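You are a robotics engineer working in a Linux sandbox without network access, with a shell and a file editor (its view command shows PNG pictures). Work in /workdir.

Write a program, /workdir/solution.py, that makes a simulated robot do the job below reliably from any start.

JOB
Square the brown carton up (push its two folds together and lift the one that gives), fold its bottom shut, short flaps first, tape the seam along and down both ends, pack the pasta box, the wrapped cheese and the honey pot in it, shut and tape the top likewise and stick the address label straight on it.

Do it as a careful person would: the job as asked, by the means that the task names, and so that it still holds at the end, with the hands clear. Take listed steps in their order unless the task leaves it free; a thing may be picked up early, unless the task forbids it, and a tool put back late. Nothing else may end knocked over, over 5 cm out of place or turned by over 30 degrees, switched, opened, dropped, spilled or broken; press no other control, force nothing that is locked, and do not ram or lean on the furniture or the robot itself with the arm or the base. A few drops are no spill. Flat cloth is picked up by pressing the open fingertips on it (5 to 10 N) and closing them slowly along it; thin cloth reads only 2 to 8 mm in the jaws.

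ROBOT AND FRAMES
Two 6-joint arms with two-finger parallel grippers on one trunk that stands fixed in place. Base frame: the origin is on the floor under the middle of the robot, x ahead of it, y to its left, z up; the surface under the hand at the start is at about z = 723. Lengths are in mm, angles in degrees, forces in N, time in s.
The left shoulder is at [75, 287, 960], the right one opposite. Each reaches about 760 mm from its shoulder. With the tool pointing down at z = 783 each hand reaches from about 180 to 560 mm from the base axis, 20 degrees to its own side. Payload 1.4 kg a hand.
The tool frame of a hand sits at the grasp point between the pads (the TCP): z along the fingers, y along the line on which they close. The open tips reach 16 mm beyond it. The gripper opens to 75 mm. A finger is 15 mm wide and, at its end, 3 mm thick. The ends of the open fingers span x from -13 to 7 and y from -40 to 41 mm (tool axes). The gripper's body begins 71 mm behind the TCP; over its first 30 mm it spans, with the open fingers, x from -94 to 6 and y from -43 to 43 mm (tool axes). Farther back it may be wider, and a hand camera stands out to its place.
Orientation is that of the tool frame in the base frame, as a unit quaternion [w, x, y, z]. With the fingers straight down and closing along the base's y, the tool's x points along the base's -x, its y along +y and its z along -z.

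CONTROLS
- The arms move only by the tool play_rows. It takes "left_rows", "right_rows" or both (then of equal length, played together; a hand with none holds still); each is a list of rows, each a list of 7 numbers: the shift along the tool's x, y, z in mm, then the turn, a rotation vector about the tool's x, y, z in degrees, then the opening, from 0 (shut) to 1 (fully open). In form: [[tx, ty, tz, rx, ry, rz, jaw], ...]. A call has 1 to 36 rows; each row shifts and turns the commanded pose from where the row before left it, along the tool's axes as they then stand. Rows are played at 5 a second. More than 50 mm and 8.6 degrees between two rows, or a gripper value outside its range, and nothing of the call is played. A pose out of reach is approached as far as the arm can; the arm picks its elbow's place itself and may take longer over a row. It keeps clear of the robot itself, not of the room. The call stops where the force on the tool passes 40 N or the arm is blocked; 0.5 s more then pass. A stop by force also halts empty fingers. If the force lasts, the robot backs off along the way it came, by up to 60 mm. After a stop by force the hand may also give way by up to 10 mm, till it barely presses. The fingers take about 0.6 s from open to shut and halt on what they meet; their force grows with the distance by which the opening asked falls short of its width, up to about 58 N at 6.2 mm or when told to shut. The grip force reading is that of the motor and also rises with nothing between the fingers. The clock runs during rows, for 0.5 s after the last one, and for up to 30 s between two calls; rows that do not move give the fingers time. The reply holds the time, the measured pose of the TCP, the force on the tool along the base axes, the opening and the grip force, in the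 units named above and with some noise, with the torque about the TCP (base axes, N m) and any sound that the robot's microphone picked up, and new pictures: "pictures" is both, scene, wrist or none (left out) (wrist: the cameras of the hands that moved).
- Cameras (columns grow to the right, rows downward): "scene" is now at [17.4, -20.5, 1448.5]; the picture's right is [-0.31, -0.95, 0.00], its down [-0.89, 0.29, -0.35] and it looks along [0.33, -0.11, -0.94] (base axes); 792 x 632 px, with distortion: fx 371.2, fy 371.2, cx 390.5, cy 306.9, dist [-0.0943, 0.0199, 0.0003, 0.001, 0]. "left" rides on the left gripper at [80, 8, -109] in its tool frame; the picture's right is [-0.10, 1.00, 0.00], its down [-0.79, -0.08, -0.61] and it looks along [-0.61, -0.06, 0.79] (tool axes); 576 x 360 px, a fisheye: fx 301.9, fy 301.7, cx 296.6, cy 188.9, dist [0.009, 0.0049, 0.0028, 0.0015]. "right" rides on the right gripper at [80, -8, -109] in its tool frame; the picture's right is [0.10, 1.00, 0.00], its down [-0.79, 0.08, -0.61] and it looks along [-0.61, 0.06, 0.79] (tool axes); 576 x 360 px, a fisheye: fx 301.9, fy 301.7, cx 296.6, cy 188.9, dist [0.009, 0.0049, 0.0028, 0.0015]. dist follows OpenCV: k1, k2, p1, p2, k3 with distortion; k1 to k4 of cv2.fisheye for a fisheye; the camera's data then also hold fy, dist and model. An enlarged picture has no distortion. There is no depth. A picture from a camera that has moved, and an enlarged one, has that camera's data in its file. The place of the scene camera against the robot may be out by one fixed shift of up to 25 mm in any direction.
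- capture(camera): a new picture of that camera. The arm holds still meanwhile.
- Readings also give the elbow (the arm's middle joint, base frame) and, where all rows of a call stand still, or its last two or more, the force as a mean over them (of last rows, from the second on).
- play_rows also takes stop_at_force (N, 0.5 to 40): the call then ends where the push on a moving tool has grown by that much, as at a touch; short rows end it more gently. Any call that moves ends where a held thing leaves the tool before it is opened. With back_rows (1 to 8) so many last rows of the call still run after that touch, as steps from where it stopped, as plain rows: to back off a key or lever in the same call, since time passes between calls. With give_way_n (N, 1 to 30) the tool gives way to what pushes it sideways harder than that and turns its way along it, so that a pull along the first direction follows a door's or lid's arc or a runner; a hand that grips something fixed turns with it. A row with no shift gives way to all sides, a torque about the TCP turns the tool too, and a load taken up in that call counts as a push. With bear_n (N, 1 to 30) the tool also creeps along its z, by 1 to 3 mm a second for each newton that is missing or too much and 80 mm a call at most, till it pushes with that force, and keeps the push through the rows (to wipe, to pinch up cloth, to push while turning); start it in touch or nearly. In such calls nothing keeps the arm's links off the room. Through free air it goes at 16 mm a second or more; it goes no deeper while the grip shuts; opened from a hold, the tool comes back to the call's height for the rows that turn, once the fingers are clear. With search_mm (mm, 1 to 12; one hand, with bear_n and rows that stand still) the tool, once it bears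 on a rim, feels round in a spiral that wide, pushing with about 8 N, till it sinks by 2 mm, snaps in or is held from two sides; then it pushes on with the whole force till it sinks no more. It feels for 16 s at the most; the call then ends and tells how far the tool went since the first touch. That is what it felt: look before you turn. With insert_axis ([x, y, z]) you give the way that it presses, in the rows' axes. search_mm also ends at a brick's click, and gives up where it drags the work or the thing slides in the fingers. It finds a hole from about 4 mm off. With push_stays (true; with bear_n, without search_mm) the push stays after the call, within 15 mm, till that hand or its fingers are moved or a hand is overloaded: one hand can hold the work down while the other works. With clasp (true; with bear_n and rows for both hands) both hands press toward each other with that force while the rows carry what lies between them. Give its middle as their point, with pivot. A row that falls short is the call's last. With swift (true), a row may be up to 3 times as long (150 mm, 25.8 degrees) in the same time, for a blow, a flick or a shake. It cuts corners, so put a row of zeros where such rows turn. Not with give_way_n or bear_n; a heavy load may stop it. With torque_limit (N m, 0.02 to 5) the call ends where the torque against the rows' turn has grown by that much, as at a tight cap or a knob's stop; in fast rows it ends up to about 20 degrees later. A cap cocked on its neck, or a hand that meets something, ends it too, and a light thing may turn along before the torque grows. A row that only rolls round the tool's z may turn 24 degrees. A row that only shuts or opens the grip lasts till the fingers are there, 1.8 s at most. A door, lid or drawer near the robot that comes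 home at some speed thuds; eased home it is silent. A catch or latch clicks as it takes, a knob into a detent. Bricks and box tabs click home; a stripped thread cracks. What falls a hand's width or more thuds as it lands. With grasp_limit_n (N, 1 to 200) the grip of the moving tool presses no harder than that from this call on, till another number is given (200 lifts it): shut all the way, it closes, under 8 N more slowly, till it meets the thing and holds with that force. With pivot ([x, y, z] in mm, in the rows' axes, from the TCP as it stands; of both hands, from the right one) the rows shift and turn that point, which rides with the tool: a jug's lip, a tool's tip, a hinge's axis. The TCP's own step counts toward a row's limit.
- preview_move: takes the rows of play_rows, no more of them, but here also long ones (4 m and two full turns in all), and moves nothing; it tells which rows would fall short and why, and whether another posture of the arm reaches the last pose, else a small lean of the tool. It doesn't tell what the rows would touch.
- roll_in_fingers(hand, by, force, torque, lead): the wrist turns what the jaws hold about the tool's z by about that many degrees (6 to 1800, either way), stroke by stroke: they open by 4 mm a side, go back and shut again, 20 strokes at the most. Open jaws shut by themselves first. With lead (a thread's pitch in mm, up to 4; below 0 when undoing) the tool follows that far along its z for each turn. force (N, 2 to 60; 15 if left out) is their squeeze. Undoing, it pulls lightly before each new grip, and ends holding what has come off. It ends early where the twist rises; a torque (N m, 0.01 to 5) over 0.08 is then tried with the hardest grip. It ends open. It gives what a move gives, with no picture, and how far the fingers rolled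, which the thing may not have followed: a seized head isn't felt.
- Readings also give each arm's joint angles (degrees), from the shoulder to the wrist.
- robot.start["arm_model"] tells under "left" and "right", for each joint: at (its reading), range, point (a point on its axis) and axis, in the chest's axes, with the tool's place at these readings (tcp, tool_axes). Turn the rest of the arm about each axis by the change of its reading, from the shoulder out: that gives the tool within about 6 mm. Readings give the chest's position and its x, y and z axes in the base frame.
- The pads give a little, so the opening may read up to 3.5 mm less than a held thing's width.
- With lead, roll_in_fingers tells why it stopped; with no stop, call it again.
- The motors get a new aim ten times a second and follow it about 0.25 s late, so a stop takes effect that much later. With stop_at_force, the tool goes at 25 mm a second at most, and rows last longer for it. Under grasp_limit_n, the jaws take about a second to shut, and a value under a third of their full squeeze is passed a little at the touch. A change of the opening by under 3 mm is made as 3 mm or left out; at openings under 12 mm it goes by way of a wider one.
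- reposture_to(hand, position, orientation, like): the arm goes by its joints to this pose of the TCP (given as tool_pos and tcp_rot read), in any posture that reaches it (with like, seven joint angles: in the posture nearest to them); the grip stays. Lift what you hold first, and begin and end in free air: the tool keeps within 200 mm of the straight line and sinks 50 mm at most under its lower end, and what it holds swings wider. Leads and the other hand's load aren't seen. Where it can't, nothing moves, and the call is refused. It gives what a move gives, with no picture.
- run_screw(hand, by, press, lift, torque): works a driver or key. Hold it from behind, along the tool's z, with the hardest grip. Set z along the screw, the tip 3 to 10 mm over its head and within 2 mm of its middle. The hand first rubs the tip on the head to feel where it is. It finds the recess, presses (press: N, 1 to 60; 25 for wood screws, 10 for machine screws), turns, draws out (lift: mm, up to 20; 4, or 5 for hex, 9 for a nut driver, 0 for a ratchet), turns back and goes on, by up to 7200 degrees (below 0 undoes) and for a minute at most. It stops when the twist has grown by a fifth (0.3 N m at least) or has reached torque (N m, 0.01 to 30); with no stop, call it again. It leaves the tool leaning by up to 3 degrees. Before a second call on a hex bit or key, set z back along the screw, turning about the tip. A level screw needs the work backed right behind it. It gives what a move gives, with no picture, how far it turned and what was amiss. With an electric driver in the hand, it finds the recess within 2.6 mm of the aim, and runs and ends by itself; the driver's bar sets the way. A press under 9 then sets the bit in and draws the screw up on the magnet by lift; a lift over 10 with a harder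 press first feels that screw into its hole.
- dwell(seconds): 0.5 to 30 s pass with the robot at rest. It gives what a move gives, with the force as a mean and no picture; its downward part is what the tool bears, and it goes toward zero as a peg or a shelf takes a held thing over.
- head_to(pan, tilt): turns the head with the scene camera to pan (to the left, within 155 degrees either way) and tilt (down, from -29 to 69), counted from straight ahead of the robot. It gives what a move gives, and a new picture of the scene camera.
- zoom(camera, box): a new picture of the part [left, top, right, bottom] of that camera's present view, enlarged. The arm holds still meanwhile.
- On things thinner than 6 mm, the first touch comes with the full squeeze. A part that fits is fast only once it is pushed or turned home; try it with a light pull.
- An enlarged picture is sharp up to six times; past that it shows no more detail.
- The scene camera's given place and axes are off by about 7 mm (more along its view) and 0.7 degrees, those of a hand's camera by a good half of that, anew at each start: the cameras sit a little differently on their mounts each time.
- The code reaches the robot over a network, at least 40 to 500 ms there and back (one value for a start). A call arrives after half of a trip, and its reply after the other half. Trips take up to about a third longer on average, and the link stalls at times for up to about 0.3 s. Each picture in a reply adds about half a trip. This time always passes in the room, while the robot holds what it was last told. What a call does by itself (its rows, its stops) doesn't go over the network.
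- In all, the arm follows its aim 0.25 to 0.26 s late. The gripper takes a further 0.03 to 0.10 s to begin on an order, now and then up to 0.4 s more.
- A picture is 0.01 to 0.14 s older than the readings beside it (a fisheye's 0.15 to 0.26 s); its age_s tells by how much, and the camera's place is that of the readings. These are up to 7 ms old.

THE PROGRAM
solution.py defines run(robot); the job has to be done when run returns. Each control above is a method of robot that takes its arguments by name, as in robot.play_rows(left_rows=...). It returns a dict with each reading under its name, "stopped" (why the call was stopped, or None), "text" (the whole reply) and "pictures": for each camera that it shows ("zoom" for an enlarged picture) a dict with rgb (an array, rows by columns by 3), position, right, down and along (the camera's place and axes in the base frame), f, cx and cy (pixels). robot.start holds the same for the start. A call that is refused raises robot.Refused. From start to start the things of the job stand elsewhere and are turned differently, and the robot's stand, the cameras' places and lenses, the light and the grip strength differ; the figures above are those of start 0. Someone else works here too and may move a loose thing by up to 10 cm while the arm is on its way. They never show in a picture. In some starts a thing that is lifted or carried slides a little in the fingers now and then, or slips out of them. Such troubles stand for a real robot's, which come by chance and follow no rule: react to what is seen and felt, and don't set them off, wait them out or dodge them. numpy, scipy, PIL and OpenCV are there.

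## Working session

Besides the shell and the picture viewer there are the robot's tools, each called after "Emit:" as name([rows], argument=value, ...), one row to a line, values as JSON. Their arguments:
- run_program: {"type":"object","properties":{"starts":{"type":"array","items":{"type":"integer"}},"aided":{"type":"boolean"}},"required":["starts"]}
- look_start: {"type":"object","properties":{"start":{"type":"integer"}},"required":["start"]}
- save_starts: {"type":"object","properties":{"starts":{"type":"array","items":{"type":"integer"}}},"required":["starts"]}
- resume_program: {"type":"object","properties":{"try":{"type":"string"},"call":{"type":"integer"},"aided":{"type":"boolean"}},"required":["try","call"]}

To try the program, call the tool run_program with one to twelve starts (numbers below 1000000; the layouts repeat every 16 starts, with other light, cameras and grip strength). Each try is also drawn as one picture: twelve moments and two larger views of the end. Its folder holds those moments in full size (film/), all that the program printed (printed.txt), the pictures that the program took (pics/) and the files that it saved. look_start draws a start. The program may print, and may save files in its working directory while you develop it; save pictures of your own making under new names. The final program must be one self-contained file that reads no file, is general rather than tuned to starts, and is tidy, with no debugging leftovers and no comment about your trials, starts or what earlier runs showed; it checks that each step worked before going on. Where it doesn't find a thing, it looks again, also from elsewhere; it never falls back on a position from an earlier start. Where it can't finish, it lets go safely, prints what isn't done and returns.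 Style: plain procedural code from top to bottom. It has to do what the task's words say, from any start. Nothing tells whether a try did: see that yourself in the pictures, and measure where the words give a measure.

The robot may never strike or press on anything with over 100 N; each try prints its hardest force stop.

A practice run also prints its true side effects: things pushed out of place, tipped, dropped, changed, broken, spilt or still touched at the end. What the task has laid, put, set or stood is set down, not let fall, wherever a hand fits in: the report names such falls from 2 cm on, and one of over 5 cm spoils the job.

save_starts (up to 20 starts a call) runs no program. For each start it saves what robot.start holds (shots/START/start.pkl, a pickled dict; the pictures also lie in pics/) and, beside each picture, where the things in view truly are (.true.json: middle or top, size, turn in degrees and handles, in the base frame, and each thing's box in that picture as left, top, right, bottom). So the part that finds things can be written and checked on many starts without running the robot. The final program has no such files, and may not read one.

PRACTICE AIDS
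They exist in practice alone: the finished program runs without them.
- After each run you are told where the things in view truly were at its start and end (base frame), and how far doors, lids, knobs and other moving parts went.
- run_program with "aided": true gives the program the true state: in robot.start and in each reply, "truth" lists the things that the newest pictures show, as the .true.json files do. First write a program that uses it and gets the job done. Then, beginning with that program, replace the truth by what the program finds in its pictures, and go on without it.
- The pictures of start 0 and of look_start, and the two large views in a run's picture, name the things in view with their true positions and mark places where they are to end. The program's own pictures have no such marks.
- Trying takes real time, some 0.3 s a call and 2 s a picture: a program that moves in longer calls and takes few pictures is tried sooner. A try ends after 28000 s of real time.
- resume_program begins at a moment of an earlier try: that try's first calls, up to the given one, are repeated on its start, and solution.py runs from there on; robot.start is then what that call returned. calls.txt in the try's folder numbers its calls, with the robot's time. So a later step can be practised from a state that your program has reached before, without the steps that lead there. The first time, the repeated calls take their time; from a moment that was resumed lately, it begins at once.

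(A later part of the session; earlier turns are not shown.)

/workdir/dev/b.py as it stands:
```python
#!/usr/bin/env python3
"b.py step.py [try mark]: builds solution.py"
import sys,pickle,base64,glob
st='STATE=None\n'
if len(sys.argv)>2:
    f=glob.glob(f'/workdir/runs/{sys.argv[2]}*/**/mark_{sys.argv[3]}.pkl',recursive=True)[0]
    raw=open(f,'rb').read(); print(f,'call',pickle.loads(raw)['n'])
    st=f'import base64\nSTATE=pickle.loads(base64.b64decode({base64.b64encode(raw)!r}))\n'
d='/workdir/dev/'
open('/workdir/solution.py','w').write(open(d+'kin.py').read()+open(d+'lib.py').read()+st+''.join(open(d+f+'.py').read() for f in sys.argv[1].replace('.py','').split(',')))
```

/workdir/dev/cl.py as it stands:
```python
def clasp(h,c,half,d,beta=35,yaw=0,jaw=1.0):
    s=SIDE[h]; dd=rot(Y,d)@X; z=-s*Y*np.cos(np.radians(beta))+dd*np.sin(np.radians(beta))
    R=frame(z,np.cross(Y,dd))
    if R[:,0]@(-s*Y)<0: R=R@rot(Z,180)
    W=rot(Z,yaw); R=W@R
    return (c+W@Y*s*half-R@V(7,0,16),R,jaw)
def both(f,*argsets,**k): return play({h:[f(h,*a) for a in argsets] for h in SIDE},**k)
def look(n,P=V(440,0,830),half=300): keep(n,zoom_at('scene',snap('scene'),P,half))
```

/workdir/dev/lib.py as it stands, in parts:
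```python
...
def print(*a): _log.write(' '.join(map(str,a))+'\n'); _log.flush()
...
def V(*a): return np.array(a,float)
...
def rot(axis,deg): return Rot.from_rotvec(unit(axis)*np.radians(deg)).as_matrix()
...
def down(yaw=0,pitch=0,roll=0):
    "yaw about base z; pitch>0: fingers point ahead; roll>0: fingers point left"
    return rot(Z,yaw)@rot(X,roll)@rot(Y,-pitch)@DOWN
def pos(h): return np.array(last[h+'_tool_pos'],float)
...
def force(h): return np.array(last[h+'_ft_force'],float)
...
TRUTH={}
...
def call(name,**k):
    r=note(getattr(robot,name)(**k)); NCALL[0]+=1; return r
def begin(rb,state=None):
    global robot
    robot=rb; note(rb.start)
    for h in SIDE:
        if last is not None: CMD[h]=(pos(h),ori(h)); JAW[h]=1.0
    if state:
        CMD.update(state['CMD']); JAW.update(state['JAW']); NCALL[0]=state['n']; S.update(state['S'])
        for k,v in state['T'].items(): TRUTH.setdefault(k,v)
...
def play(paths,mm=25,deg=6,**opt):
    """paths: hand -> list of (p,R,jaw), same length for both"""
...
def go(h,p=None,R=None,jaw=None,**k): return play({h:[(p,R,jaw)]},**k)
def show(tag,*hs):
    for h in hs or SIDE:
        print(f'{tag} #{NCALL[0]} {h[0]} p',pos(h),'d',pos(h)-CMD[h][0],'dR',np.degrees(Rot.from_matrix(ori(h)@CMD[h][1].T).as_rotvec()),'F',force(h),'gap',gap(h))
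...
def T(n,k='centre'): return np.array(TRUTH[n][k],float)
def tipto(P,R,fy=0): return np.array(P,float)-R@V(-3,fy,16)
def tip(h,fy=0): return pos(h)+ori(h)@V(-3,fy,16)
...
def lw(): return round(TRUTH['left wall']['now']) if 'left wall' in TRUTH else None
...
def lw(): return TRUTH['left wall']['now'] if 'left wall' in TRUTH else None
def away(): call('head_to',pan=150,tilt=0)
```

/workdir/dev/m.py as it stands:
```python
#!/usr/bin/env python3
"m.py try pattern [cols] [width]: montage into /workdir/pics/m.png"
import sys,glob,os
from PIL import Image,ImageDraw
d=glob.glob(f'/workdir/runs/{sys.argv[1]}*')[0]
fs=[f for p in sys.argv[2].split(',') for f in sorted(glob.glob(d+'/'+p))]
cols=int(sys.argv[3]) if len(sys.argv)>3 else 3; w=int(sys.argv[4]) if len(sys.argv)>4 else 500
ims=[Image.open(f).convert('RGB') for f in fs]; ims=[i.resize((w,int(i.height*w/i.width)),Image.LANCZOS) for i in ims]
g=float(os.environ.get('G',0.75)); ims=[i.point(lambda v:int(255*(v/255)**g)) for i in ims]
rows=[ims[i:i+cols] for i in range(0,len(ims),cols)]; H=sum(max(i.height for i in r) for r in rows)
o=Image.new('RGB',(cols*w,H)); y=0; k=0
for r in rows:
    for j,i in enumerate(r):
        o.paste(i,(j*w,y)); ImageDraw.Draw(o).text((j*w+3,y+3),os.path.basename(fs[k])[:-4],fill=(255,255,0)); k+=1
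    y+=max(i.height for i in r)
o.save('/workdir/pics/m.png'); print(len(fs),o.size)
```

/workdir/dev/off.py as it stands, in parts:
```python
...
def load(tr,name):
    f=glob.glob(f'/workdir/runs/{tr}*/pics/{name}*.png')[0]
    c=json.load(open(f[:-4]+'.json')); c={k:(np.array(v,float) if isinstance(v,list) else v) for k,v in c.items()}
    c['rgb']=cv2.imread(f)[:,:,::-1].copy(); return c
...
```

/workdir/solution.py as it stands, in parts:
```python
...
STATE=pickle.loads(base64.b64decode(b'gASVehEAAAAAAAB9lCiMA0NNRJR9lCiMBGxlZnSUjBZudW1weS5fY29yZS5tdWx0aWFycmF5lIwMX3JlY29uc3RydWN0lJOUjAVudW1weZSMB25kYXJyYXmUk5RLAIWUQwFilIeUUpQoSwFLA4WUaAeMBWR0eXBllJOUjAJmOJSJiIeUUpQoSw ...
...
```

View /workdir/start0/pics/000_scene.png

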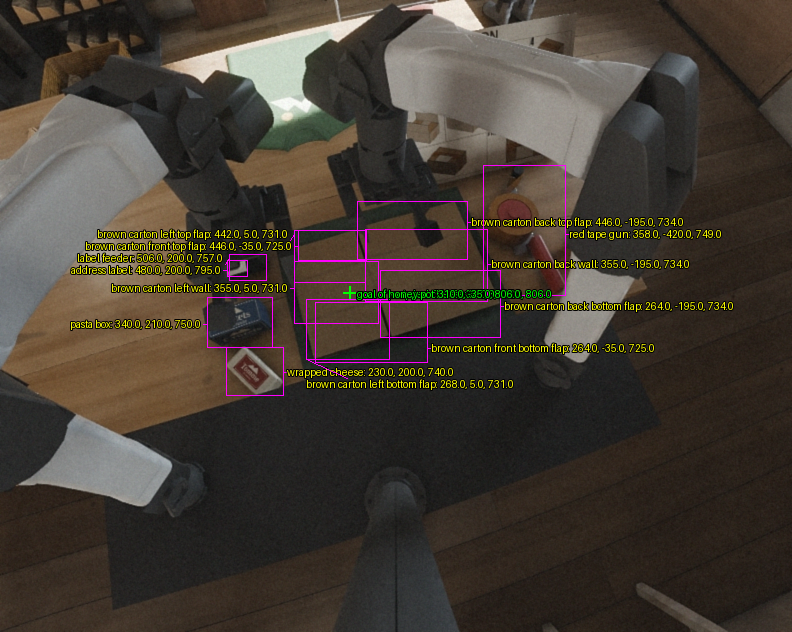

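```bash
cd /workdir; cat dev/s4.py dev/s1.py dev/t14.py; cat runs/029*/log.txt; ls runs/029*; python3 -c "
import json
d=json.load(open('shots/0/pics/000_scene.true.json'))
print(json.dumps(d)[:7000])"
```

```text
exec(open('off.py').read())
LAY={}
for s in range(16):
    th={}
    for f in glob.glob(f'/workdir/shots/{s}/pics/*.true.json'):
        for e in json.load(open(f))['things']: th[e['name'].replace('brown carton ','')]=e
    e=th['inside']; yaw=e['yaw']+90; u=rot(Z,yaw)@X; v=np.cross(Z,u); C=V(*e['top'][:2],723)+u*44.5
    LAY[s]=(C,yaw,th)
    if __name__=='__main__':
        print(s,C[:2].round(),yaw,end=' | ')
        for n in ('pasta box','wrapped cheese','label feeder','address label','red tape gun','honey pot','carton leaflet'):
            if n in th:
                d=V(*th[n]['centre'])-C; print(n.split()[-1][:4] if n!='pasta box' else 'past',round(d@u),round(d@v),round(th[n]['yaw']-yaw),end=' | ')
        print()
exec(open('off.py').read())
import itertools
def gunpose(c,yaw,s,z,psi):
    t=rot(Z,yaw)@X; up=np.cos(np.radians(psi))*Z+np.sin(np.radians(psi))*t
    xg=-up; yg=-(np.cos(np.radians(psi))*t-np.sin(np.radians(psi))*Z); G=np.column_stack([xg,yg,np.cross(xg,yg)])
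    return V(c[0],c[1],z)+t*s,G
def traj(top): return [(-132,top-50,-5),(-132,top+12,0),(-60,top+12,10),(40,top+12,30),(132,top+12,50),(132,top-50,52),(140,top-50,30)]
def margin(h,p,R):
    q,m=ik(h,p,R)
    if m<-15: return m
    B=arm_balls(h,p,R,0.3); k=B[5:16]
    body=np.min(np.hypot(np.maximum(k[:,0],0),np.maximum(np.abs(k[:,1])-170,0))[-6:])-185
    return min(m,body/3,q[1]+45)
res=[]
for h in SIDE:
  for flip in (0,1):
    for g2 in (0,1):
      for al in (-20,0,20,35,50):
        Rg=rot(Y,-al)@DOWN
        if g2: Rg=Rg@rot(Z,180)
        if flip: Rg=rot(X,180)@Rg
        for yaw in range(0,360,15):
          best=[]
          for c in [(420,-100),(420,0),(480,-100),(480,0),(420,80),(480,80)]:
            m=99
            for top in (905,830):
              for s,z,psi in traj(top)[::-1]:
                o,G=gunpose(c,yaw,s,z,psi); m=min(m,margin(h,o+G@V(-200,34,0),G@Rg))
                if m<-15: break
              if m<-15: break
            best.append(round(m))
          if max(best)>0: res.append((h,flip,g2,al,yaw,best))
for r in res: print(r)
def run(rb):
    begin(rb,STATE)
    play({'left':[(V(450,200,850),down(0,0,-10),0),(V(450,200,755),)],'right':[(V(450,-20,850),down(0,0,0),0),(V(450,-20,755),)]},mm=25)
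    go('left',V(450,200,730),mm=5); show('l','left')
    for name,R,dz in (('tip',down(0),12),('edge',down(0,35),12)):
        go('right',tipto(V(450,-20,745),R),R,mm=10); go('right',tipto(V(450,-20,735-dz),R),mm=4); show(name,'right')
        for i in range(5):
            go('right',CMD['right'][0]-Y*12,mm=4); show('  drag','right'); print(tip('right'),tflat()[0])
        go('right',CMD['right'][0]+Z*40)
    go('left',V(450,200,800))
    R=down(0); go('right',tipto(V(450,-20,745),R),R,mm=10); go('right',tipto(V(450,-20,735-12),R),mm=4); show('free','right')
    for i in range(5):
        go('right',CMD['right'][0]-Y*10,mm=4); show('  drag','right'); print(tip('right'),tflat()[0])
[452.5  25.  806. ]
clasp [458.8 157.5 806.6] [ 448.  -108.6  815.1] [-2.2 21.5  4.1] [ -1.6 -24.4   6.8] 90.4 [465. 144. 807.] [ 467. -100.  807.] [-87.   0.   0.]
up [462.4 156.7 860.6] [ 457.2 -109.8  866.8] [ 2.6 14.8 -6.5] [  3.5 -15.3  -6.9] 91.0 [469. 143. 859.] [ 476. -100.  855.] [-87.  -1.   1.]
d25 [462.  156.8 859.8] [ 456.8 -110.2  866.1] [ 2.3 14.7 -6.2] [  4.4 -15.5  -7. ] 91.0 [469. 143. 858.] [ 476. -100.  854.] [-88.  -2.   1.]
d27 [463.3 154.7 865.4] [ 452.8 -107.3  867.1] [ 1.2  9.7 -3.3] [ 1.  -9.3 -4.8] 103.9 [469. 140. 865.] [477. -96. 807.] [-88.  -2.  -1.]
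d29 [464.3 154.8 867.4] [ 452.7 -107.   865.9] [ 0.2  7.6 -3.4] [-0.3 -9.5 -5.2] 104.4 [470. 140. 866.] [477. -96. 807.] [-88.  -2.   0.]
d31 [464.4 154.8 868. ] [ 452.6 -106.6  865.7] [ 0.2  8.3 -4.2] [ 3.7 -9.8 -4.7] 104.7 [470. 140. 867.] [477. -96. 807.] [-88.  -2.   0.]
d34 [465.7 155.1 869.4] [ 451.7 -105.6  865.6] [ 0.7  7.9 -3. ] [ 0.1 -9.3 -4. ] 105.3 [471. 140. 869.] [477. -96. 807.] [-87.  -2.   0.]
d37 [455.  148.2 865. ] [444.  -99.3 869.9] [ 0.   1.1 -4.9] [ 2.6 -2.  -5.1] 117.0 [495. 130. 900.] [477. -94. 806.] [-87.   6.   0.]
d40 [454.6 147.9 865.1] [443.9 -99.1 870.7] [ 0.8  2.1 -4.9] [-1.1  0.  -5.6] 117.4 [494. 130. 901.] [477. -94. 806.] [-87.   6.   0.]
aleft25.png
aleft29.png
aleft34.png
aright25.png
aright29.png
aright34.png
calls.txt
film
film.png
log.txt
pics
printed.txt
solution.py
{"time_s": 0.0, "things": [{"name": "pasta box", "centre": [340.0, 210.0, 750.0], "size": [110.0, 52.0, 60.0], "yaw": -87.0, "tilt": 0, "foot_top_z": [720.0, 780.0], "box": [207, 297, 272, 347]}, {"name": "brown carton inside", "top": [310.0, -35.0, 806.0], "size": [228.0, 148.0], "yaw": -90.0}, {"name": "wrapped cheese", "centre": [230.0, 200.0, 740.0], "size": [100.0, 50.0, 40.0], "yaw": -147.0, "tilt": 0, "foot_top_z": [720.0, 760.0], "box": [226, 347, 283, 395]}, {"name": "honey pot", "centre": [317.0, -559.0, 751.0], "size": [52.0, 52.0, 63.0], "yaw": -86.0, "tilt": 0, "foot_top_z": [720.0, 783.0]}, {"name": "address label", "centre": [480.0, 200.0, 795.0], "size": [76.0, 114.0, 0.0], "yaw": -90.0, "tilt": 0, "foot_top_z": [794.0, 796.0], "box": [227, 260, 247, 276]}, {"name": "brown carton back wall", "centre": [355.0, -195.0, 734.0], "moves": "turns", "axis": [-1.0, 0.0, 0.0], "pivot": [355.0, -315.0, 732.0], "now": 178.0, "shut_open": [90.0, 0.0], "box": [365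, 229, 487, 301]}, {"name": "brown carton back bottom flap", "centre": [264.0, -195.0, 734.0], "handles": [[231.0, -234.0, 734.0]], "moves": "turns", "axis": [0.0, -1.0, 0.0], "pivot": [304.0, -195.0, 734.0], "now": 0.0, "shut_open": [90.0, 0.0], "box": [380, 270, 500, 337]}, {"name": "brown carton front bottom flap", "centre": [264.0, -35.0, 725.0], "handles": [[231.0, 4.0, 725.0]], "moves": "turns", "axis": [0.0, 1.0, 0.0], "pivot": [304.0, -35.0, 725.0], "now": 0.0, "shut_open": [90.0, 0.0], "box": [315, 302, 427, 362]}, {"name": "brown carton left wall", "centre": [355.0, 5.0, 731.0], "moves": "turns", "axis": [-1.0, 0.0, 0.0], "pivot": [355.0, -75.0, 732.0], "now": 2.0, "shut_open": [90.0, 0.0], "box": [294, 261, 378, 323]}, {"name": "brown carton left bottom flap", "centre": [268.0, 5.0, 731.0], "handles": [[235.0, -21.0, 732.0]], "moves": "turns", "axis": [0.0, -1.0, 0.03], "pivot": [308.0, 5.0, 731.0], "now": 0.0, "shut_open": [90.0, 0.0], "box": [306, 299, 389, 359]}, {"name": "brown carton back top flap", "centre": [446.0, -195.0, 734.0], "handles": [[479.0, -195.0, 734.0]], "moves": "turns", "axis": [0.0, 1.0, 0.0], "pivot": [406.0, -195.0, 734.0], "now": 0.0, "shut_open": [90.0, 0.0], "box": [357, 201, 467, 259]}, {"name": "brown carton front top flap", "centre": [446.0, -35.0, 725.0], "handles": [[479.0, -35.0, 725.0]], "moves": "turns", "axis": [0.0, -1.0, 0.0], "pivot": [406.0, -35.0, 725.0], "now": 0.0, "shut_open": [90.0, 0.0], "box": [298, 230, 366, 260]}, {"name": "brown carton left top flap", "centre": [442.0, 5.0, 731.0], "handles": [[475.0, 5.0, 731.0]], "moves": "turns", "axis": [0.0, 1.0, -0.03], "pivot": [402.0, 5.0, 731.0], "now": 0.0, "shut_open": [90.0, 0.0], "box": [294, 230, 365, 282]}, {"name": "label feeder", "centre": [506.0, 200.0, 757.0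], "size": [120.0, 118.0, 75.0], "yaw": -90.0, "tilt": 0, "foot_top_z": [720.0, 795.0], "box": [229, 254, 266, 280]}, {"name": "red tape gun", "centre": [358.0, -420.0, 749.0], "size": [307.0, 125.0, 58.0], "yaw": 0.0, "tilt": 0, "foot_top_z": [720.0, 778.0], "handles": [[265.0, -437.0, 749.0]], "box": [483, 165, 565, 295]}]}
```

```bash
cd /workdir; cat > dev/t15.py <<'E'
def run(rb):
    begin(rb,STATE)
    def st(k): print(k,pos('left'),pos('right'),force('left'),force('right'),lw(),T('left wall'),T('right wall'),T('left bottom flap')-T('left wall'))
    for t,(jaw,H) in enumerate(((1.0,104),(1.0,104),(0.4,104),(0.0,104))):
        c=(T('left wall')+T('right wall'))/2; print('trial',t,c); c[2]=806
        f=lambda h,c,half,d: clasp(h,c,half,d,35,0,jaw)
        if t==0: both(f,(c+Z*90,170,50),(c+Z*10,150,25),(c,135,25),mm=20)
        else: both(f,(c,140,25),mm=10)
        both(f,(c,H,25),mm=4); st('clasp')
        both(f,(c+Z*40,H,25),mm=8); st('up')
        for k,d in enumerate((27,31,40)):
            both(f,(c+Z*40,H,d),deg=1); st(f'd{d}')
        both(f,(c+Z*40,H,25),deg=2);both(f,(c,H,25),mm=6); st('down')
        both(f,(c,140,25),mm=6)
    away()
E
python3 dev/b.py cl,t15 020 end
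```

```text
/workdir/runs/020_start10/mark_end.pkl call 155
```

Emit:
resume_program(try="020_start10", call=155, aided=true)

```text
start 10: the program ran to its end; ended at 390 s after 37 calls; force stops 0; side effects: none; picture: runs/030_start10/film.png
truly, at the start (base frame, mm): pasta box middle [517.0, 396.0, 750.0], turned 133.0 degrees; brown carton inside top [407.0, 114.0, 806.0], turned -91.0 degrees; wrapped cheese middle [321.0, 364.0, 740.0], turned 144.0 degrees; honey pot middle [398.0, -456.0, 751.0], turned 46.0 degrees; address label middle [665.0, 279.0, 795.0], turned -112.0 degrees; brown carton back bottom flap middle [356.0, -45.0, 734.0], turned to 0.0 degrees (shut 90.0, open 0.0); brown carton front bottom flap middle [360.0, 115.0, 725.0], turned to 0.0 degrees (shut 90.0, open 0.0); brown carton back wall middle [448.0, -47.0, 734.0], turned to 178.0 degrees (shut 90.0, open 0.0); brown carton left bottom flap middle [365.0, 155.0, 731.0], turned to 0.0 degrees (shut 90.0, open 0.0); brown carton left wall middle [452.0, 153.0, 731.0], turned to 2.0 degrees (shut 90.0, open 0.0); brown carton back top flap middle [539.0, -50.0, 734.0], turned to 0.0 degrees (shut 90.0, open 0.0); brown carton front top flap middle [543.0, 110.0, 725.0], turned to 0.0 degrees (shut 90.0, open 0.0); brown carton left top flap middle [540.0, 150.0, 731.0], turned to 0.0 degrees (shut 90.0, open 0.0); red tape gun middle [443.0, -330.0, 749.0], turned 4.0 degrees
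truly, at the end (base frame, mm): brown carton middle [539.0, 45.0, 725.0], turned -91.0 degrees; pasta box middle [517.0, 396.0, 750.0], turned 133.0 degrees; wrapped cheese middle [321.0, 364.0, 740.0], turned 144.0 degrees; brown carton left wall middle [540.0, 124.0, 795.0], turned to 57.6 degrees (shut 90.0, open 0.0); brown carton right wall middle [535.0, -119.0, 793.0], turned to 57.6 degrees (shut 90.0, open 0.0); brown carton left bottom flap middle [453.0, 125.0, 795.0], turned to 0.7 degrees (shut 90.0, open 0.0); brown carton right bottom flap middle [448.0, -117.0, 793.0], turned to -0.1 degrees (shut 90.0, open 0.0); brown carton right top flap middle [623.0, -121.0, 793.0], turned to -0.0 degrees (shut 90.0, open 0.0); brown carton left top flap middle [628.0, 122.0, 795.0], turned to 0.7 degrees (shut 90.0, open 0.0); brown carton back wall middle [537.0, -40.0, 864.0], turned to 122.4 degrees (shut 90.0, open 0.0); brown carton front bottom flap middle [447.0, 47.0, 725.0], turned to -0.0 degrees (shut 90.0, open 0.0); brown carton back bottom flap middle [446.0, -38.0, 864.0], turned to 0.1 degrees (shut 90.0, open 0.0); brown carton back top flap middle [628.0, -42.0, 864.0], turned to 0.2 degrees (shut 90.0, open 0.0); brown carton front top flap middle [630.0, 43.0, 725.0], turned to 1.0 degrees (shut 90.0, open 0.0); red tape gun middle [443.0, -331.0, 749.0], turned 4.0 degrees; label feeder middle [689.0, 269.0, 757.0], turned -112.0 degrees
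truly, parts that move: brown carton back bottom flap turns from 90 (shut) to 0 (open) degrees: 0 at the start, 0 to 0.1 on the way, 0.1 at the end; brown carton front bottom flap turns from 90 (shut) to 0 (open) degrees: 0 at the start, -0.1 to 1.2 on the way, -0 at the end; brown carton back wall turns from 90 (shut) to 0 (open) degrees: 178 at the start, 54.8 to 178 on the way, 122.4 at the end; brown carton left bottom flap turns from 90 (shut) to 0 (open) degrees: 0 at the start, -1.2 to 0.7 on the way, 0.7 at the end; brown carton left wall turns from 90 (shut) to 0 (open) degrees: 2 at the start, 2 to 125.2 on the way, 57.6 at the end; brown carton back top flap turns from 90 (shut) to 0 (open) degrees: 0 at the start, 0 to 0.2 on the way, 0.2 at the end; brown carton front top flap turns from 90 (shut) to 0 (open) degrees: 0 at the start, 0 to 1.7 on the way, 1 at the end; brown carton left top flap turns from 90 (shut) to 0 (open) degrees: 0 at the start, 0 to 0.7 on the way, 0.7 at the end
```

```bash
cd /workdir; cat runs/030*/log.txt
```

```text
trial 0 [452.5  25.  806. ]
clasp [458.5 157.5 806.5] [ 447.8 -108.6  815. ] [-2.3 21.6  4.1] [ -1.  -24.2   6.5] 90.4 [465. 144. 807.] [ 467. -100.  807.] [-88.   0.   0.]
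up [463.  156.7 840.4] [ 456.7 -109.9  846.5] [ 2.2 14.8 -6.6] [  2.6 -14.7  -7.4] 91.1 [470. 143. 839.] [ 476. -100.  835.] [-88.  -1.   1.]
d27 [465.4 155.9 844.9] [ 456.4 -109.4  846.8] [-0.9 12.8 -3.5] [ -0.2 -11.1  -5.1] 99.1 [472. 142. 844.] [477. -99. 807.] [-87.  -1.   1.]
d31 [466.5 156.  848.2] [ 455.2 -108.9  845.4] [ 0.2 11.6 -3.8] [ -0.7 -13.7  -5.7] 99.7 [474. 142. 847.] [479. -99. 808.] [-88.  -2.   3.]
d40 [455.  148.9 845.2] [443.8 -99.5 849.4] [-0.2  1.4 -5. ] [-0.6 -1.5 -5. ] 117.2 [479. 133. 901.] [470. -90. 806.] [-87.   5.   0.]
down [454.7 148.1 805.3] [440.1 -97.3 819.8] [-1.1  1.9  4.1] [-1.  -4.1  7.6] 120.8 [491. 136. 902.] [470. -86. 806.] [-87.   9.   0.]
trial 1 [477.5  16.  827. ]
clasp [481.5 141.4 807.8] [ 468.  -109.6  812.9] [-1.7  6.6  4.7] [-0.5 -8.8  6.6] 115.4 [520. 126. 891.] [ 495. -101.  806.] [-87.  10.   0.]
up [481.  139.1 847.5] [ 466.8 -108.2  849.7] [ 3.1  1.8 -5.3] [ 3.  -3.5 -7.1] 118.5 [519. 124. 937.] [494. -98. 841.] [-87.   9.   1.]
d27 [479.5 138.7 847. ] [ 466.5 -107.9  847.8] [-0.7  2.1 -5.2] [-1.1 -2.5 -8.3] 118.7 [520. 124. 934.] [493. -98. 838.] [-87.   9.   5.]
d31 [478.4 138.5 848.2] [ 467.6 -106.4  850.4] [-0.9  0.2 -4.5] [ 0.  -1.  -5.2] 119.1 [520. 117. 932.] [496. -90. 808.] [-87.   8.   4.]
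d40 [479.2 137.7 847.1] [ 468.9 -106.3  851.7] [-0.8  2.3 -5.1] [-0.7 -1.4 -4.8] 118.9 [505. 123. 911.] [500. -96. 806.] [-88.   2.   0.]
down [481.7 137.5 809.1] [ 467.6 -105.2  820.6] [-2.5  2.6  4. ] [-2.8 -4.5  6.6] 121.4 [530. 122. 908.] [501. -96. 806.] [-86.  12.   0.]
trial 2 [511.   5. 828.]
clasp [515.9 131.1 809.6] [ 501.9 -118.2  814.8] [-2.2  8.5  6.8] [-1.4 -6.4  6.3] 118.7 [567. 116. 885.] [ 528. -110.  806.] [-86.  15.   0.]
up [514.  127.9 848.1] [ 502.4 -117.5  848.6] [ 3.5  4.2 -4.9] [ 4.1 -2.8 -7.1] 123.3 [575. 117. 912.] [ 531. -107.  830.] [-85.   9.  21.]
d27 [514.9 127.9 847.6] [ 501.3 -117.7  848.6] [-1.7  2.5 -2.8] [-0.2 -3.1 -6.2] 123.3 [576. 116. 912.] [ 529. -108.  830.] [-84.  10.  20.]
d31 [511.8 127.6 846.3] [ 502.5 -116.5  851.3] [-0.5  1.  -5.8] [ 3.3 -0.7 -5.9] 120.8 [562. 105. 916.] [ 519. -108.  808.] [-86.  16.   3.]
d40 [511.9 126.1 845.3] [ 502.4 -116.7  850.1] [ 0.1  0.6 -5.6] [-0.6 -1.5 -4.3] 121.4 [557. 107. 914.] [ 519. -108.  808.] [-86.  13.   4.]
down [511.6 125.7 807.6] [ 498.9 -115.   815.7] [-2.8  2.8  4.2] [-3.7 -3.2  6.2] 125.2 [539. 120. 899.] [ 518. -103.  805.] [-88.   8.   0.]
trial 3 [527.  -6. 806.]
clasp [527.9 115.9 807.7] [ 519.8 -129.   809.4] [-2.3  2.2  4.5] [-1.9 -3.2  3. ] 55.5 [542. 105. 803.] [ 558. -134.  846.] [-88.  -6.   4.]
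up [528.1 113.7 848.3] [ 518.6 -126.7  849.4] [ 4.4 -0.1 -7.1] [ 4.1  0.3 -6.4] 53.0 [539. 115. 816.] [ 562. -123.  861.] [-86.  -6.  15.]
d27 [527.3 113.7 846.9] [ 519.  -127.4  849.3] [-0.6  1.7 -4.9] [ 0.1  0.7 -5. ] 53.0 [539. 115. 814.] [ 563. -123.  860.] [-86.  -7.  13.]
d31 [527.6 113.4 847.9] [ 519.1 -127.   847.9] [-1.5  1.5 -5.2] [ 0.  -0.1 -5.2] 52.9 [540. 115. 814.] [ 562. -123.  858.] [-86.  -6.  13.]
d40 [527.4 113.3 848.4] [ 518.7 -126.9  849.8] [ 4.3  0.  -5.4] [-0.2 -1.8 -5.6] 52.2 [540. 115. 812.] [ 564. -122.  860.] [-86.  -6.  12.]
down [525.1 112.8 813. ] [ 518.2 -127.1  810.6] [-3.7  1.8  5.8] [-4.3 -0.8  3.4] 48.2 [538. 113. 794.] [ 543. -128.  826.] [-88.  -2.   0.]
```

```bash
cd /workdir; cat runs/027*/log.txt; cat runs/028*/log.txt; cat runs/026*/log.txt | head -30; python3 dev/m.py 029 'a*.png' 3 500
```

```text
l #2 l p [448.2 201.8 744.1] d [-1.8  1.8 14.1] dR [ 0.2  0.6 -0.5] F [-2.1  4.2 26.2] gap 0.0
tip #4 r p [445.4 -19.9 750.7] d [-1.6  0.1 11.7] dR [ 0.1  0.5 -0.3] F [-6.6 -5.1 12. ] gap 0.0
  drag #5 r p [446.1 -22.9 750.7] d [-0.9  9.1 11.7] dR [ 2.2  0.6 -0.7] F [ 4.9  4.7 14.6] gap 0.0
[448.9 -22.3 734.7] [451.5 112.  725. ]
  drag #6 r p [445.6 -25.3 750.7] d [-1.4 18.7 11.7] dR [ 4.6  0.8 -1.1] F [ 4.6  7.  12.8] gap 0.0
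[448.4 -24.1 734.7] [451.5 112.  725. ]
  drag #7 r p [445.1 -27.9 750.3] d [-1.9 28.1 11.3] dR [ 7.1  0.9 -1.6] F [ 3.3  9.5 12.5] gap 0.0
[447.9 -26.  734.4] [451.5 112.  725. ]
  drag #8 r p [445.8 -34.  750.8] d [-1.2 34.  11.8] dR [ 8.9  1.  -1.9] F [ 3.5 11.1  9.4] gap 0.0
[448.6 -31.6 734.9] [451.5 112.  725. ]
  drag #9 r p [446.4 -44.2 750.7] d [-0.6 35.8 11.7] dR [ 9.1  0.9 -1.8] F [ 4.4 11.4  9. ] gap 0.0
[449.2 -41.8 734.8] [451.5 112.  725. ]
  TEXT 12 stopped in row 6 (right hand): the force on the tool passed its limit at 44 N (the readings are from after the stop); the commanded pose is now the measured one
edge #12 r p [423.2 -42.3 758. ] d [0. 0. 0.] dR [0. 0. 0.] F [-6.4 -3.8 14.2] gap 0.0
  drag #13 r p [423.8 -44.9 758. ] d [0.6 9.4 0. ] dR [ 2.1 -0.2 -0.1] F [-3.6  5.5 14. ] gap 0.0
[434.9 -46.  746.1] [451.5 112.  725. ]
  drag #14 r p [424.4 -47.5 758.2] d [ 1.2 18.8  0.2] dR [ 5.  -0.1  0.1] F [-3.6  7.4 13.8] gap 0.0
[435.5 -47.9 746.3] [451.5 111.  725. ]
  drag #15 r p [425.1 -50.4 758.8] d [ 1.9 27.9  0.8] dR [ 7.6 -0.2  0.3] F [-2.2  9.8  8.6] gap 0.3
[436.2 -50.3 746.9] [451.5 111.  725. ]
  drag #16 r p [428.3 -61.4 758.6] d [ 5.1 28.9  0.6] dR [ 8.2 -1.1  0.2] F [-1.   9.   7.6] gap 0.6
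[439.6 -61.2 746.9] [451.5 111.  725. ]
  drag #17 r p [431.3 -76.4 758.5] d [ 8.1 25.9  0.5] dR [ 7.3 -1.8 -0. ] F [-0.2  8.2  6.1] gap 0.6
[442.7 -76.4 746.9] [451.5 111.  725. ]
free #21 r p [444.3 -20.8 748.6] d [-2.7 -0.8  9.6] dR [ 1.3  1.  -0.2] F [ 0.4 -2.  20.1] gap 0.0
  drag #22 r p [444.6 -23.5 747.9] d [-2.4  6.5  8.9] dR [ 2.9  1.1 -0.9] F [ 4.2  1.4 21. ] gap 0.0
[447.3 -22.7 731.9] [451.5 111.  729. ]
  drag #23 r p [445.1 -26.1 748. ] d [-1.9 13.9  9. ] dR [ 4.7  1.  -1.4] F [ 3.8  3.7 19.8] gap 0.0
[447.8 -24.9 732. ] [451.5 111.  729. ]
  drag #24 r p [444.8 -28.  748. ] d [-2.2 22.   9. ] dR [ 6.5  1.3 -1.7] F [ 2.8  5.4 19. ] gap 0.0
[447.5 -26.3 732. ] [451.5 111.  729. ]
  drag #25 r p [445.2 -29.8 748.7] d [-1.8 30.2  9.7] dR [ 8.7  1.4 -2.2] F [ 3.3  8.4 17.5] gap 0.0
[447.9 -27.5 732.8] [451.5 110.5 729. ]
  drag #26 r p [445.6 -31.8 748.6] d [-1.4 38.2  9.6] dR [10.6  1.7 -2.5] F [ 2.4 11.7 15.9] gap 0.0
[448.2 -29.  732.8] [451.5 110.5 729. ]
[452.5  25.  806. ]
clasp [458.8 157.5 806.6] [ 448.  -108.6  815.1] 21.5 -24.4 90.4 [465. 144. 807.] [ 467. -100.  807.] [-87.   0.   0.]
15 [462.8 157.4 816.8] [ 454.7 -109.4  822.2] 14.0 -14.6 91.4 [470. 144. 816.] [ 474. -100.  811.] [-88.  -1.   0.]
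30 [463.5 157.  830.9] [ 456.  -110.1  836.4] 14.8 -14.8 91.5 [470. 143. 830.] [ 475. -100.  825.] [-87.  -1.   0.]
45 [463.8 156.9 846.1] [ 455.8 -110.1  850.7] 15.1 -13.9 91.7 [471. 143. 845.] [ 475. -100.  839.] [-88.  -1.   0.]
60 [464.6 157.1 860.2] [ 456.7 -109.9  866.1] 12.6 -13.6 91.5 [471. 143. 859.] [ 476. -100.  854.] [-87.  -1.   1.]
75 [464.6 158.  876.3] [ 456.3 -109.5  880.6] 12.4 -14.4 91.9 [471. 144. 875.] [ 475. -100.  869.] [-87.  -1.   1.]
90 [464.  157.5 892.1] [ 455.8 -109.9  895.4] 14.2 -14.9 92.1 [470. 144. 891.] [ 475. -100.  884.] [-87.  -1.   0.]
dwell [463.4 157.4 891.2] [ 455.7 -109.7  894.6] 14.1 -13.8 92.1 [470. 144. 890.] [ 474. -100.  883.] [-88.  -1.   1.]
dwell [463.3 157.4 891.3] [ 455.7 -109.7  894.6] 13.6 -14.3 92.1 [470. 144. 890.] [ 474. -100.  883.] [-88.  -1.   1.]
d35 [460.3 151.3 899. ] [ 447.5 -101.   897.9] 5.0 -4.0 113.5 [464. 135. 898.] [467. -91. 806.] [-88.  -1.   0.]
d45 [454.5 147.6 894.3] [444.4 -98.6 900.1] 2.5 -0.3 117.7 [473. 130. 907.] [467. -91. 806.] [-88.   3.   0.]
d55 [454.1 147.4 895.7] [444.4 -98.7 900.7] 2.4 -0.8 118.0 [469. 130. 908.] [467. -90. 806.] [-87.   2.   0.]
d65 [454.4 147.2 897.4] [444.5 -98.2 903.9] -0.8 -0.1 117.6 [465. 130. 908.] [466. -91. 807.] [-87.   2.  -2.]
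d75 [455.  147.3 898.1] [445.3 -97.8 903.3] 0.6 -1.2 115.7 [463. 130. 902.] [465. -94. 807.] [-87.   1.  -1.]
d85 [453.8 148.7 898.4] [445.4 -97.9 901.8] 0.2 -0.7 112.3 [466. 128. 872.] [ 466. -106.  807.] [-88.   1.  -1.]
d95 [453.2 147.4 897.5] [447.1 -97.5 904.8] -1.5 -0.6 90.7 [461. 130. 807.] [ 466. -114.  807.] [-87.  -2.   0.]
d105 [454.7 145.5 902.5] [448.4 -96.4 909.7] -0.6 -0.7 91.0 [462. 130. 807.] [ 466. -113.  807.] [-88.  -1.   0.]
d115 [458.8 145.3 908.3] [450.6 -96.2 914.2] 1.5 -3.8 90.9 [462. 130. 807.] [ 466. -114.  807.] [-88.  -1.   0.]
[452.5  25.  806. ]
pre #156 l p [446.8 177.1 805.7] d [-2.4 -0.  -1.2] dR [ 0.1  1.  -0.7] F [-0.7  0.9  5.5] gap 74.8
pre #156 r p [ 437.5 -129.   808.6] d [-11.7  -1.9   1.7] dR [-0.1  1.8  1.4] F [-1.7 -0.5  4.2] gap 74.8
  !! reach right [449.2 -92.1 806.9] [  7.9  60.4 130.4 -88.1  42.7  93. ] -0.1
clasp #157 l p [454.6 153.8 805.1] d [ 5.4 11.7 -1.8] dR [0.2 1.3 2.2] F [-2.6 26.7  7.5] gap 73.7
clasp #157 r p [ 457.4 -110.2  814.1] d [  8.2 -18.1   7.2] dR [-0.4  0.1 -5.1] F [ -2.4 -27.6   8.5] gap 74.5
   wall 89.5 | B lrfb -1 -0 1 0 | T 1 -0 0 0
s0 #160 l p [464.  155.  823.8] d [14.8 12.9 -8.1] dR [1.5 0.6 5.9] F [ 0.7 16.8 -7.3] gap 74.5
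s0 #160 r p [ 461.  -110.2  834.6] d [ 11.8 -18.1   2.7] dR [-1.2 -0.7 -6.6] F [  2.1 -17.7  -6.9] gap 74.5
    90.3 [470. 142. 824.] [ 482. -101.  825.] [-88.  -4.   0.]
s1 #161 l p [462.  154.7 862.4] d [17.7 12.6 -1.4] dR [ 2.8 -3.8  5.7] F [-0.4 14.5 -1.7] gap 74.5
s1 #161 r p [ 455.7 -108.3  863.9] d [ 11.4 -16.2   0.1] dR [-3.2 -2.2 -5.8] F [  4.3 -14.7  -5.5] gap 74.8
    100.1 [467. 141. 860.] [472. -99. 820.] [-86.  -3.  14.]
s2 #164 l p [445.1 144.4 885.8] d [ 5.   2.3 -2.1] dR [ 1.4 -1.9  1.3] F [ 0.1  0.3 -4.9] gap 74.8
s2 #164 r p [434.7 -95.9 891.4] d [-5.4 -3.8  3.5] dR [-0.8 -1.3 -0.2] F [-0.6 -2.5 -4.8] gap 74.8
    120.9 [468. 127. 912.] [453. -91. 806.] [-87.   7.   0.]
s3 #165 l p [440.1 144.  896.4] d [ 3.5  1.9 -6.2] dR [ 1.3 -1.4  0.8] F [ 0.2  2.2 -4.5] gap 74.8
s3 #165 r p [431.4 -94.9 903.4] d [-5.2 -2.8  0.8] dR [-1.1 -0.5  0.3] F [-0.1 -0.6 -4.1] gap 74.8
    121.2 [461. 127. 912.] [453. -92. 806.] [-87.   4.   0.]
s4 #168 l p [438.3 143.7 904.5] d [ 4.   1.6 -2.3] dR [ 1.2 -2.1  0.4] F [-6.   1.4  1.4] gap 74.8
s4 #168 r p [428.7 -94.  912.4] d [-5.6 -1.9  5.6] dR [-0.6 -1.5  0.6] F [-5.1 -0.6  1.3] gap 74.5
    116.6 [449. 126. 904.] [451. -97. 807.] [-87.   1.  -2.]
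s5 #169 l p [434.1 143.1 899.2] d [ 0.9  1.  -1. ] dR [ 1.2 -1.2  0.2] F [-6.2 -0.1  1.1] gap 74.8
s5 #169 r p [427.3 -94.5 905.6] d [-5.9 -2.4  5.4] dR [-0.1 -0.9  0.7] F [-4.6  0.4  2.9] gap 74.8
    111.1 [445. 126. 894.] [ 450. -101.  807.] [-88.  -1.  -1.]
s6 #170 l p [436.7 144.2 881.4] d [ 3.3  2.1 -1.9] dR [ 1.1 -1.1  0.2] F [-6.2  1.2  1.7] gap 74.8
s6 #170 r p [427.8 -88.1 908.4] d [-5.6  4.  25.1] dR [ 6.2 -2.3  0.9] F [-5.7 -1.7  9.7] gap 74.5
    112.2 [444. 128. 892.] [ 452. -100.  806.] [-88.  -3.   0.]
down #171 l p [433.5 143.7 856.2] d [ 0.1  1.6 -2.1] dR [1.1 0.5 0.1] F [-1.6  1.8  2.7] gap 74.8
down #171 r p [429.3 -86.6 895.3] d [-4.1  5.5 37. ] dR [ 9.4 -2.5  1.1] F [-3.7  0.5 13.7] gap 74.2
6 (1500, 624)
```

View /workdir/pics/m.png

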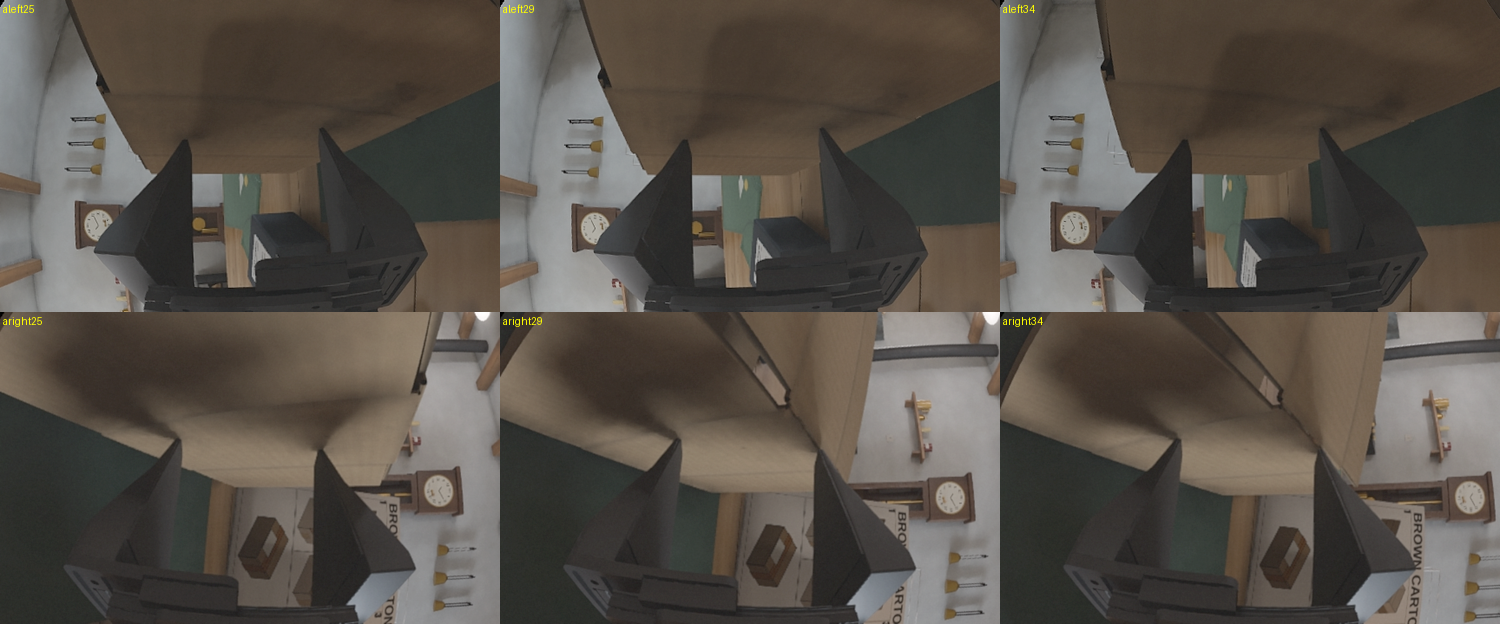

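```bash
cd /workdir; cat > dev/t16.py <<'E'
def run(rb):
    begin(rb,STATE)
    call('head_to',pan=0,tilt=60)
    def fl(): return {k.split()[0][0]+k.split()[1][0]:e['now'] for k,e in TRUTH.items() if 'flap' in k and 'bottom' in k}
    lwc=T('left wall'); top=T('back wall'); print(lwc,top)
    R=down(0,0,-20); P=V(470,top[1]+112,top[2]+2)
    play({'left':[(tipto(P+Z*60,R),R,0.6),(tipto(P+Z*10,R),R,0.6)]})
    R=down(90,0,0); R=down(0,10,0)
    go('left',tipto(P+Z*10,R),R,0); go('left',tipto(P-Z*7,R),mm=4); show('hold','left')
    # short right flap
    h=T('right bottom flap','pivot'); h[2]=790; print(h)
    def S(a,r=62,yaw=30):
        R=down(yaw,55); d=rot(Z,-a)@-X; return (tipto(h+d*r,R),R,0)
    p,R,j=S(-25,62,45); play({'right':[(p+Z*150-Y*40,R,j),(p-Y*20,R,j),(p,R,j)]})
    for a,yaw in ((20,45),(45,40),(70,30),(90,20),(100,10),(110,5),(120,0),(135,0)):
        r=go('right',*S(a,62,yaw),mm=8); print(a,tip('right'),force('right'),fl(),lw(),T('front bottom flap','pivot'))
        if r['stopped']: break
    look('a1')
    for a,yaw in ((100,10),(70,30),(45,40),(10,45),(-20,45)):
        r=go('right',*S(a,62,yaw),mm=12); print(a,tip('right'),force('right'),fl(),lw(),T('front bottom flap','pivot'))
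    call('dwell',seconds=10); print(fl())
    go('right',CMD['right'][0]-Y*40+Z*170)
    h=T('back bottom flap','pivot'); h[1]+=10; print(h)
    def Lg(a,r=62,pit=30):
        R=down(0,pit); d=rot(Y,-a)@-X; return (tipto(h+d*r,R),R,0)
    go('right',*Lg(-25,62,10))
    for a,pit in ((20,10),(45,30),(70,50),(90,60),(100,65),(110,70)):
        r=go('right',*Lg(a,62,pit),mm=8); print(a,tip('right'),force('right'),fl(),lw(),T('front bottom flap','pivot'))
        if r['stopped']: break
    look('a2')
    for a,pit in ((90,60),(70,50),(45,30),(10,10),(-25,10)):
        r=go('right',*Lg(a,62,pit),mm=12); print(a,tip('right'),force('right'),fl(),lw(),T('front bottom flap','pivot'))
    look('a3')
    away()
E
python3 dev/b.py cl,t16 020 end
```

```text
/workdir/runs/020_start10/mark_end.pkl call 155
```

Emit:
resume_program(try="020_start10", call=155, aided=true)

```text
start 10: the program ran to its end; ended at 379 s after 39 calls; force stops 0; side effects: parcel back bottom is still touched; picture: runs/031_start10/film.png
truly, at the start (base frame, mm): pasta box middle [517.0, 396.0, 750.0], turned 133.0 degrees; brown carton inside top [407.0, 114.0, 806.0], turned -91.0 degrees; wrapped cheese middle [321.0, 364.0, 740.0], turned 144.0 degrees; honey pot middle [398.0, -456.0, 751.0], turned 46.0 degrees; address label middle [665.0, 279.0, 795.0], turned -112.0 degrees; brown carton back bottom flap middle [356.0, -45.0, 734.0], turned to 0.0 degrees (shut 90.0, open 0.0); brown carton front bottom flap middle [360.0, 115.0, 725.0], turned to 0.0 degrees (shut 90.0, open 0.0); brown carton back wall middle [448.0, -47.0, 734.0], turned to 178.0 degrees (shut 90.0, open 0.0); brown carton left bottom flap middle [365.0, 155.0, 731.0], turned to 0.0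 degrees (shut 90.0, open 0.0); brown carton left wall middle [452.0, 153.0, 731.0], turned to 2.0 degrees (shut 90.0, open 0.0); brown carton back top flap middle [539.0, -50.0, 734.0], turned to 0.0 degrees (shut 90.0, open 0.0); brown carton front top flap middle [543.0, 110.0, 725.0], turned to 0.0 degrees (shut 90.0, open 0.0); brown carton left top flap middle [540.0, 150.0, 731.0], turned to 0.0 degrees (shut 90.0, open 0.0); red tape gun middle [443.0, -330.0, 749.0], turned 4.0 degrees
truly, at the end (base frame, mm): brown carton middle [505.0, 40.0, 726.0], turned -90.0 degrees; pasta box middle [517.0, 396.0, 750.0], turned 133.0 degrees; wrapped cheese middle [321.0, 364.0, 740.0], turned 144.0 degrees; address label middle [665.0, 279.0, 795.0], turned -112.0 degrees; brown carton back wall middle [500.0, 146.0, 850.0], turned to 48.5 degrees (shut 90.0, open 0.0); brown carton back bottom flap middle [409.0, 146.0, 844.0], turned to 3.8 degrees (shut 90.0, open 0.0); brown carton back top flap middle [591.0, 147.0, 853.0], turned to 0.0 degrees (shut 90.0, open 0.0); brown carton right bottom flap middle [416.0, -29.0, 786.0], turned to 0.5 degrees (shut 90.0, open 0.0); brown carton left wall middle [502.0, 215.0, 787.0], turned to 131.5 degrees (shut 90.0, open 0.0); brown carton front bottom flap middle [414.0, 39.0, 725.0], turned to 1.9 degrees (shut 90.0, open 0.0); brown carton left bottom flap middle [414.0, 214.0, 784.0], turned to -1.1 degrees (shut 90.0, open 0.0); brown carton right wall middle [503.0, -28.0, 789.0], turned to 131.5 degrees (shut 90.0, open 0.0); brown carton left top flap middle [589.0, 214.0, 790.0], turned to 1.3 degrees (shut 90.0, open 0.0); brown carton right top flap middle [591.0, -28.0, 792.0], turned to -0.1 degrees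 (shut 90.0, open 0.0); brown carton front top flap middle [596.0, 41.0, 730.0], turned to 0.1 degrees (shut 90.0, open 0.0); label feeder middle [689.0, 269.0, 757.0], turned -112.0 degrees
truly, parts that move: brown carton back bottom flap turns from 90 (shut) to 0 (open) degrees: 0 at the start, 0 to 5.1 on the way, 3.8 at the end; brown carton front bottom flap turns from 90 (shut) to 0 (open) degrees: 0 at the start, 0 to 1.9 on the way, 1.9 at the end; brown carton back wall turns from 90 (shut) to 0 (open) degrees: 178 at the start, 46.1 to 178 on the way, 48.5 at the end; brown carton left bottom flap turns from 90 (shut) to 0 (open) degrees: 0 at the start, -1.7 to 0 on the way, -1.1 at the end; brown carton left wall turns from 90 (shut) to 0 (open) degrees: 2 at the start, 2 to 133.9 on the way, 131.5 at the end; brown carton back top flap turns from 90 (shut) to 0 (open) degrees: 0 at the start, 0 to 0 on the way, 0 at the end; brown carton front top flap turns from 90 (shut) to 0 (open) degrees: 0 at the start, 0 to 0.1 on the way, 0.1 at the end; brown carton left top flap turns from 90 (shut) to 0 (open) degrees: 0 at the start, 0 to 1.6 on the way, 1.3 at the end
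```

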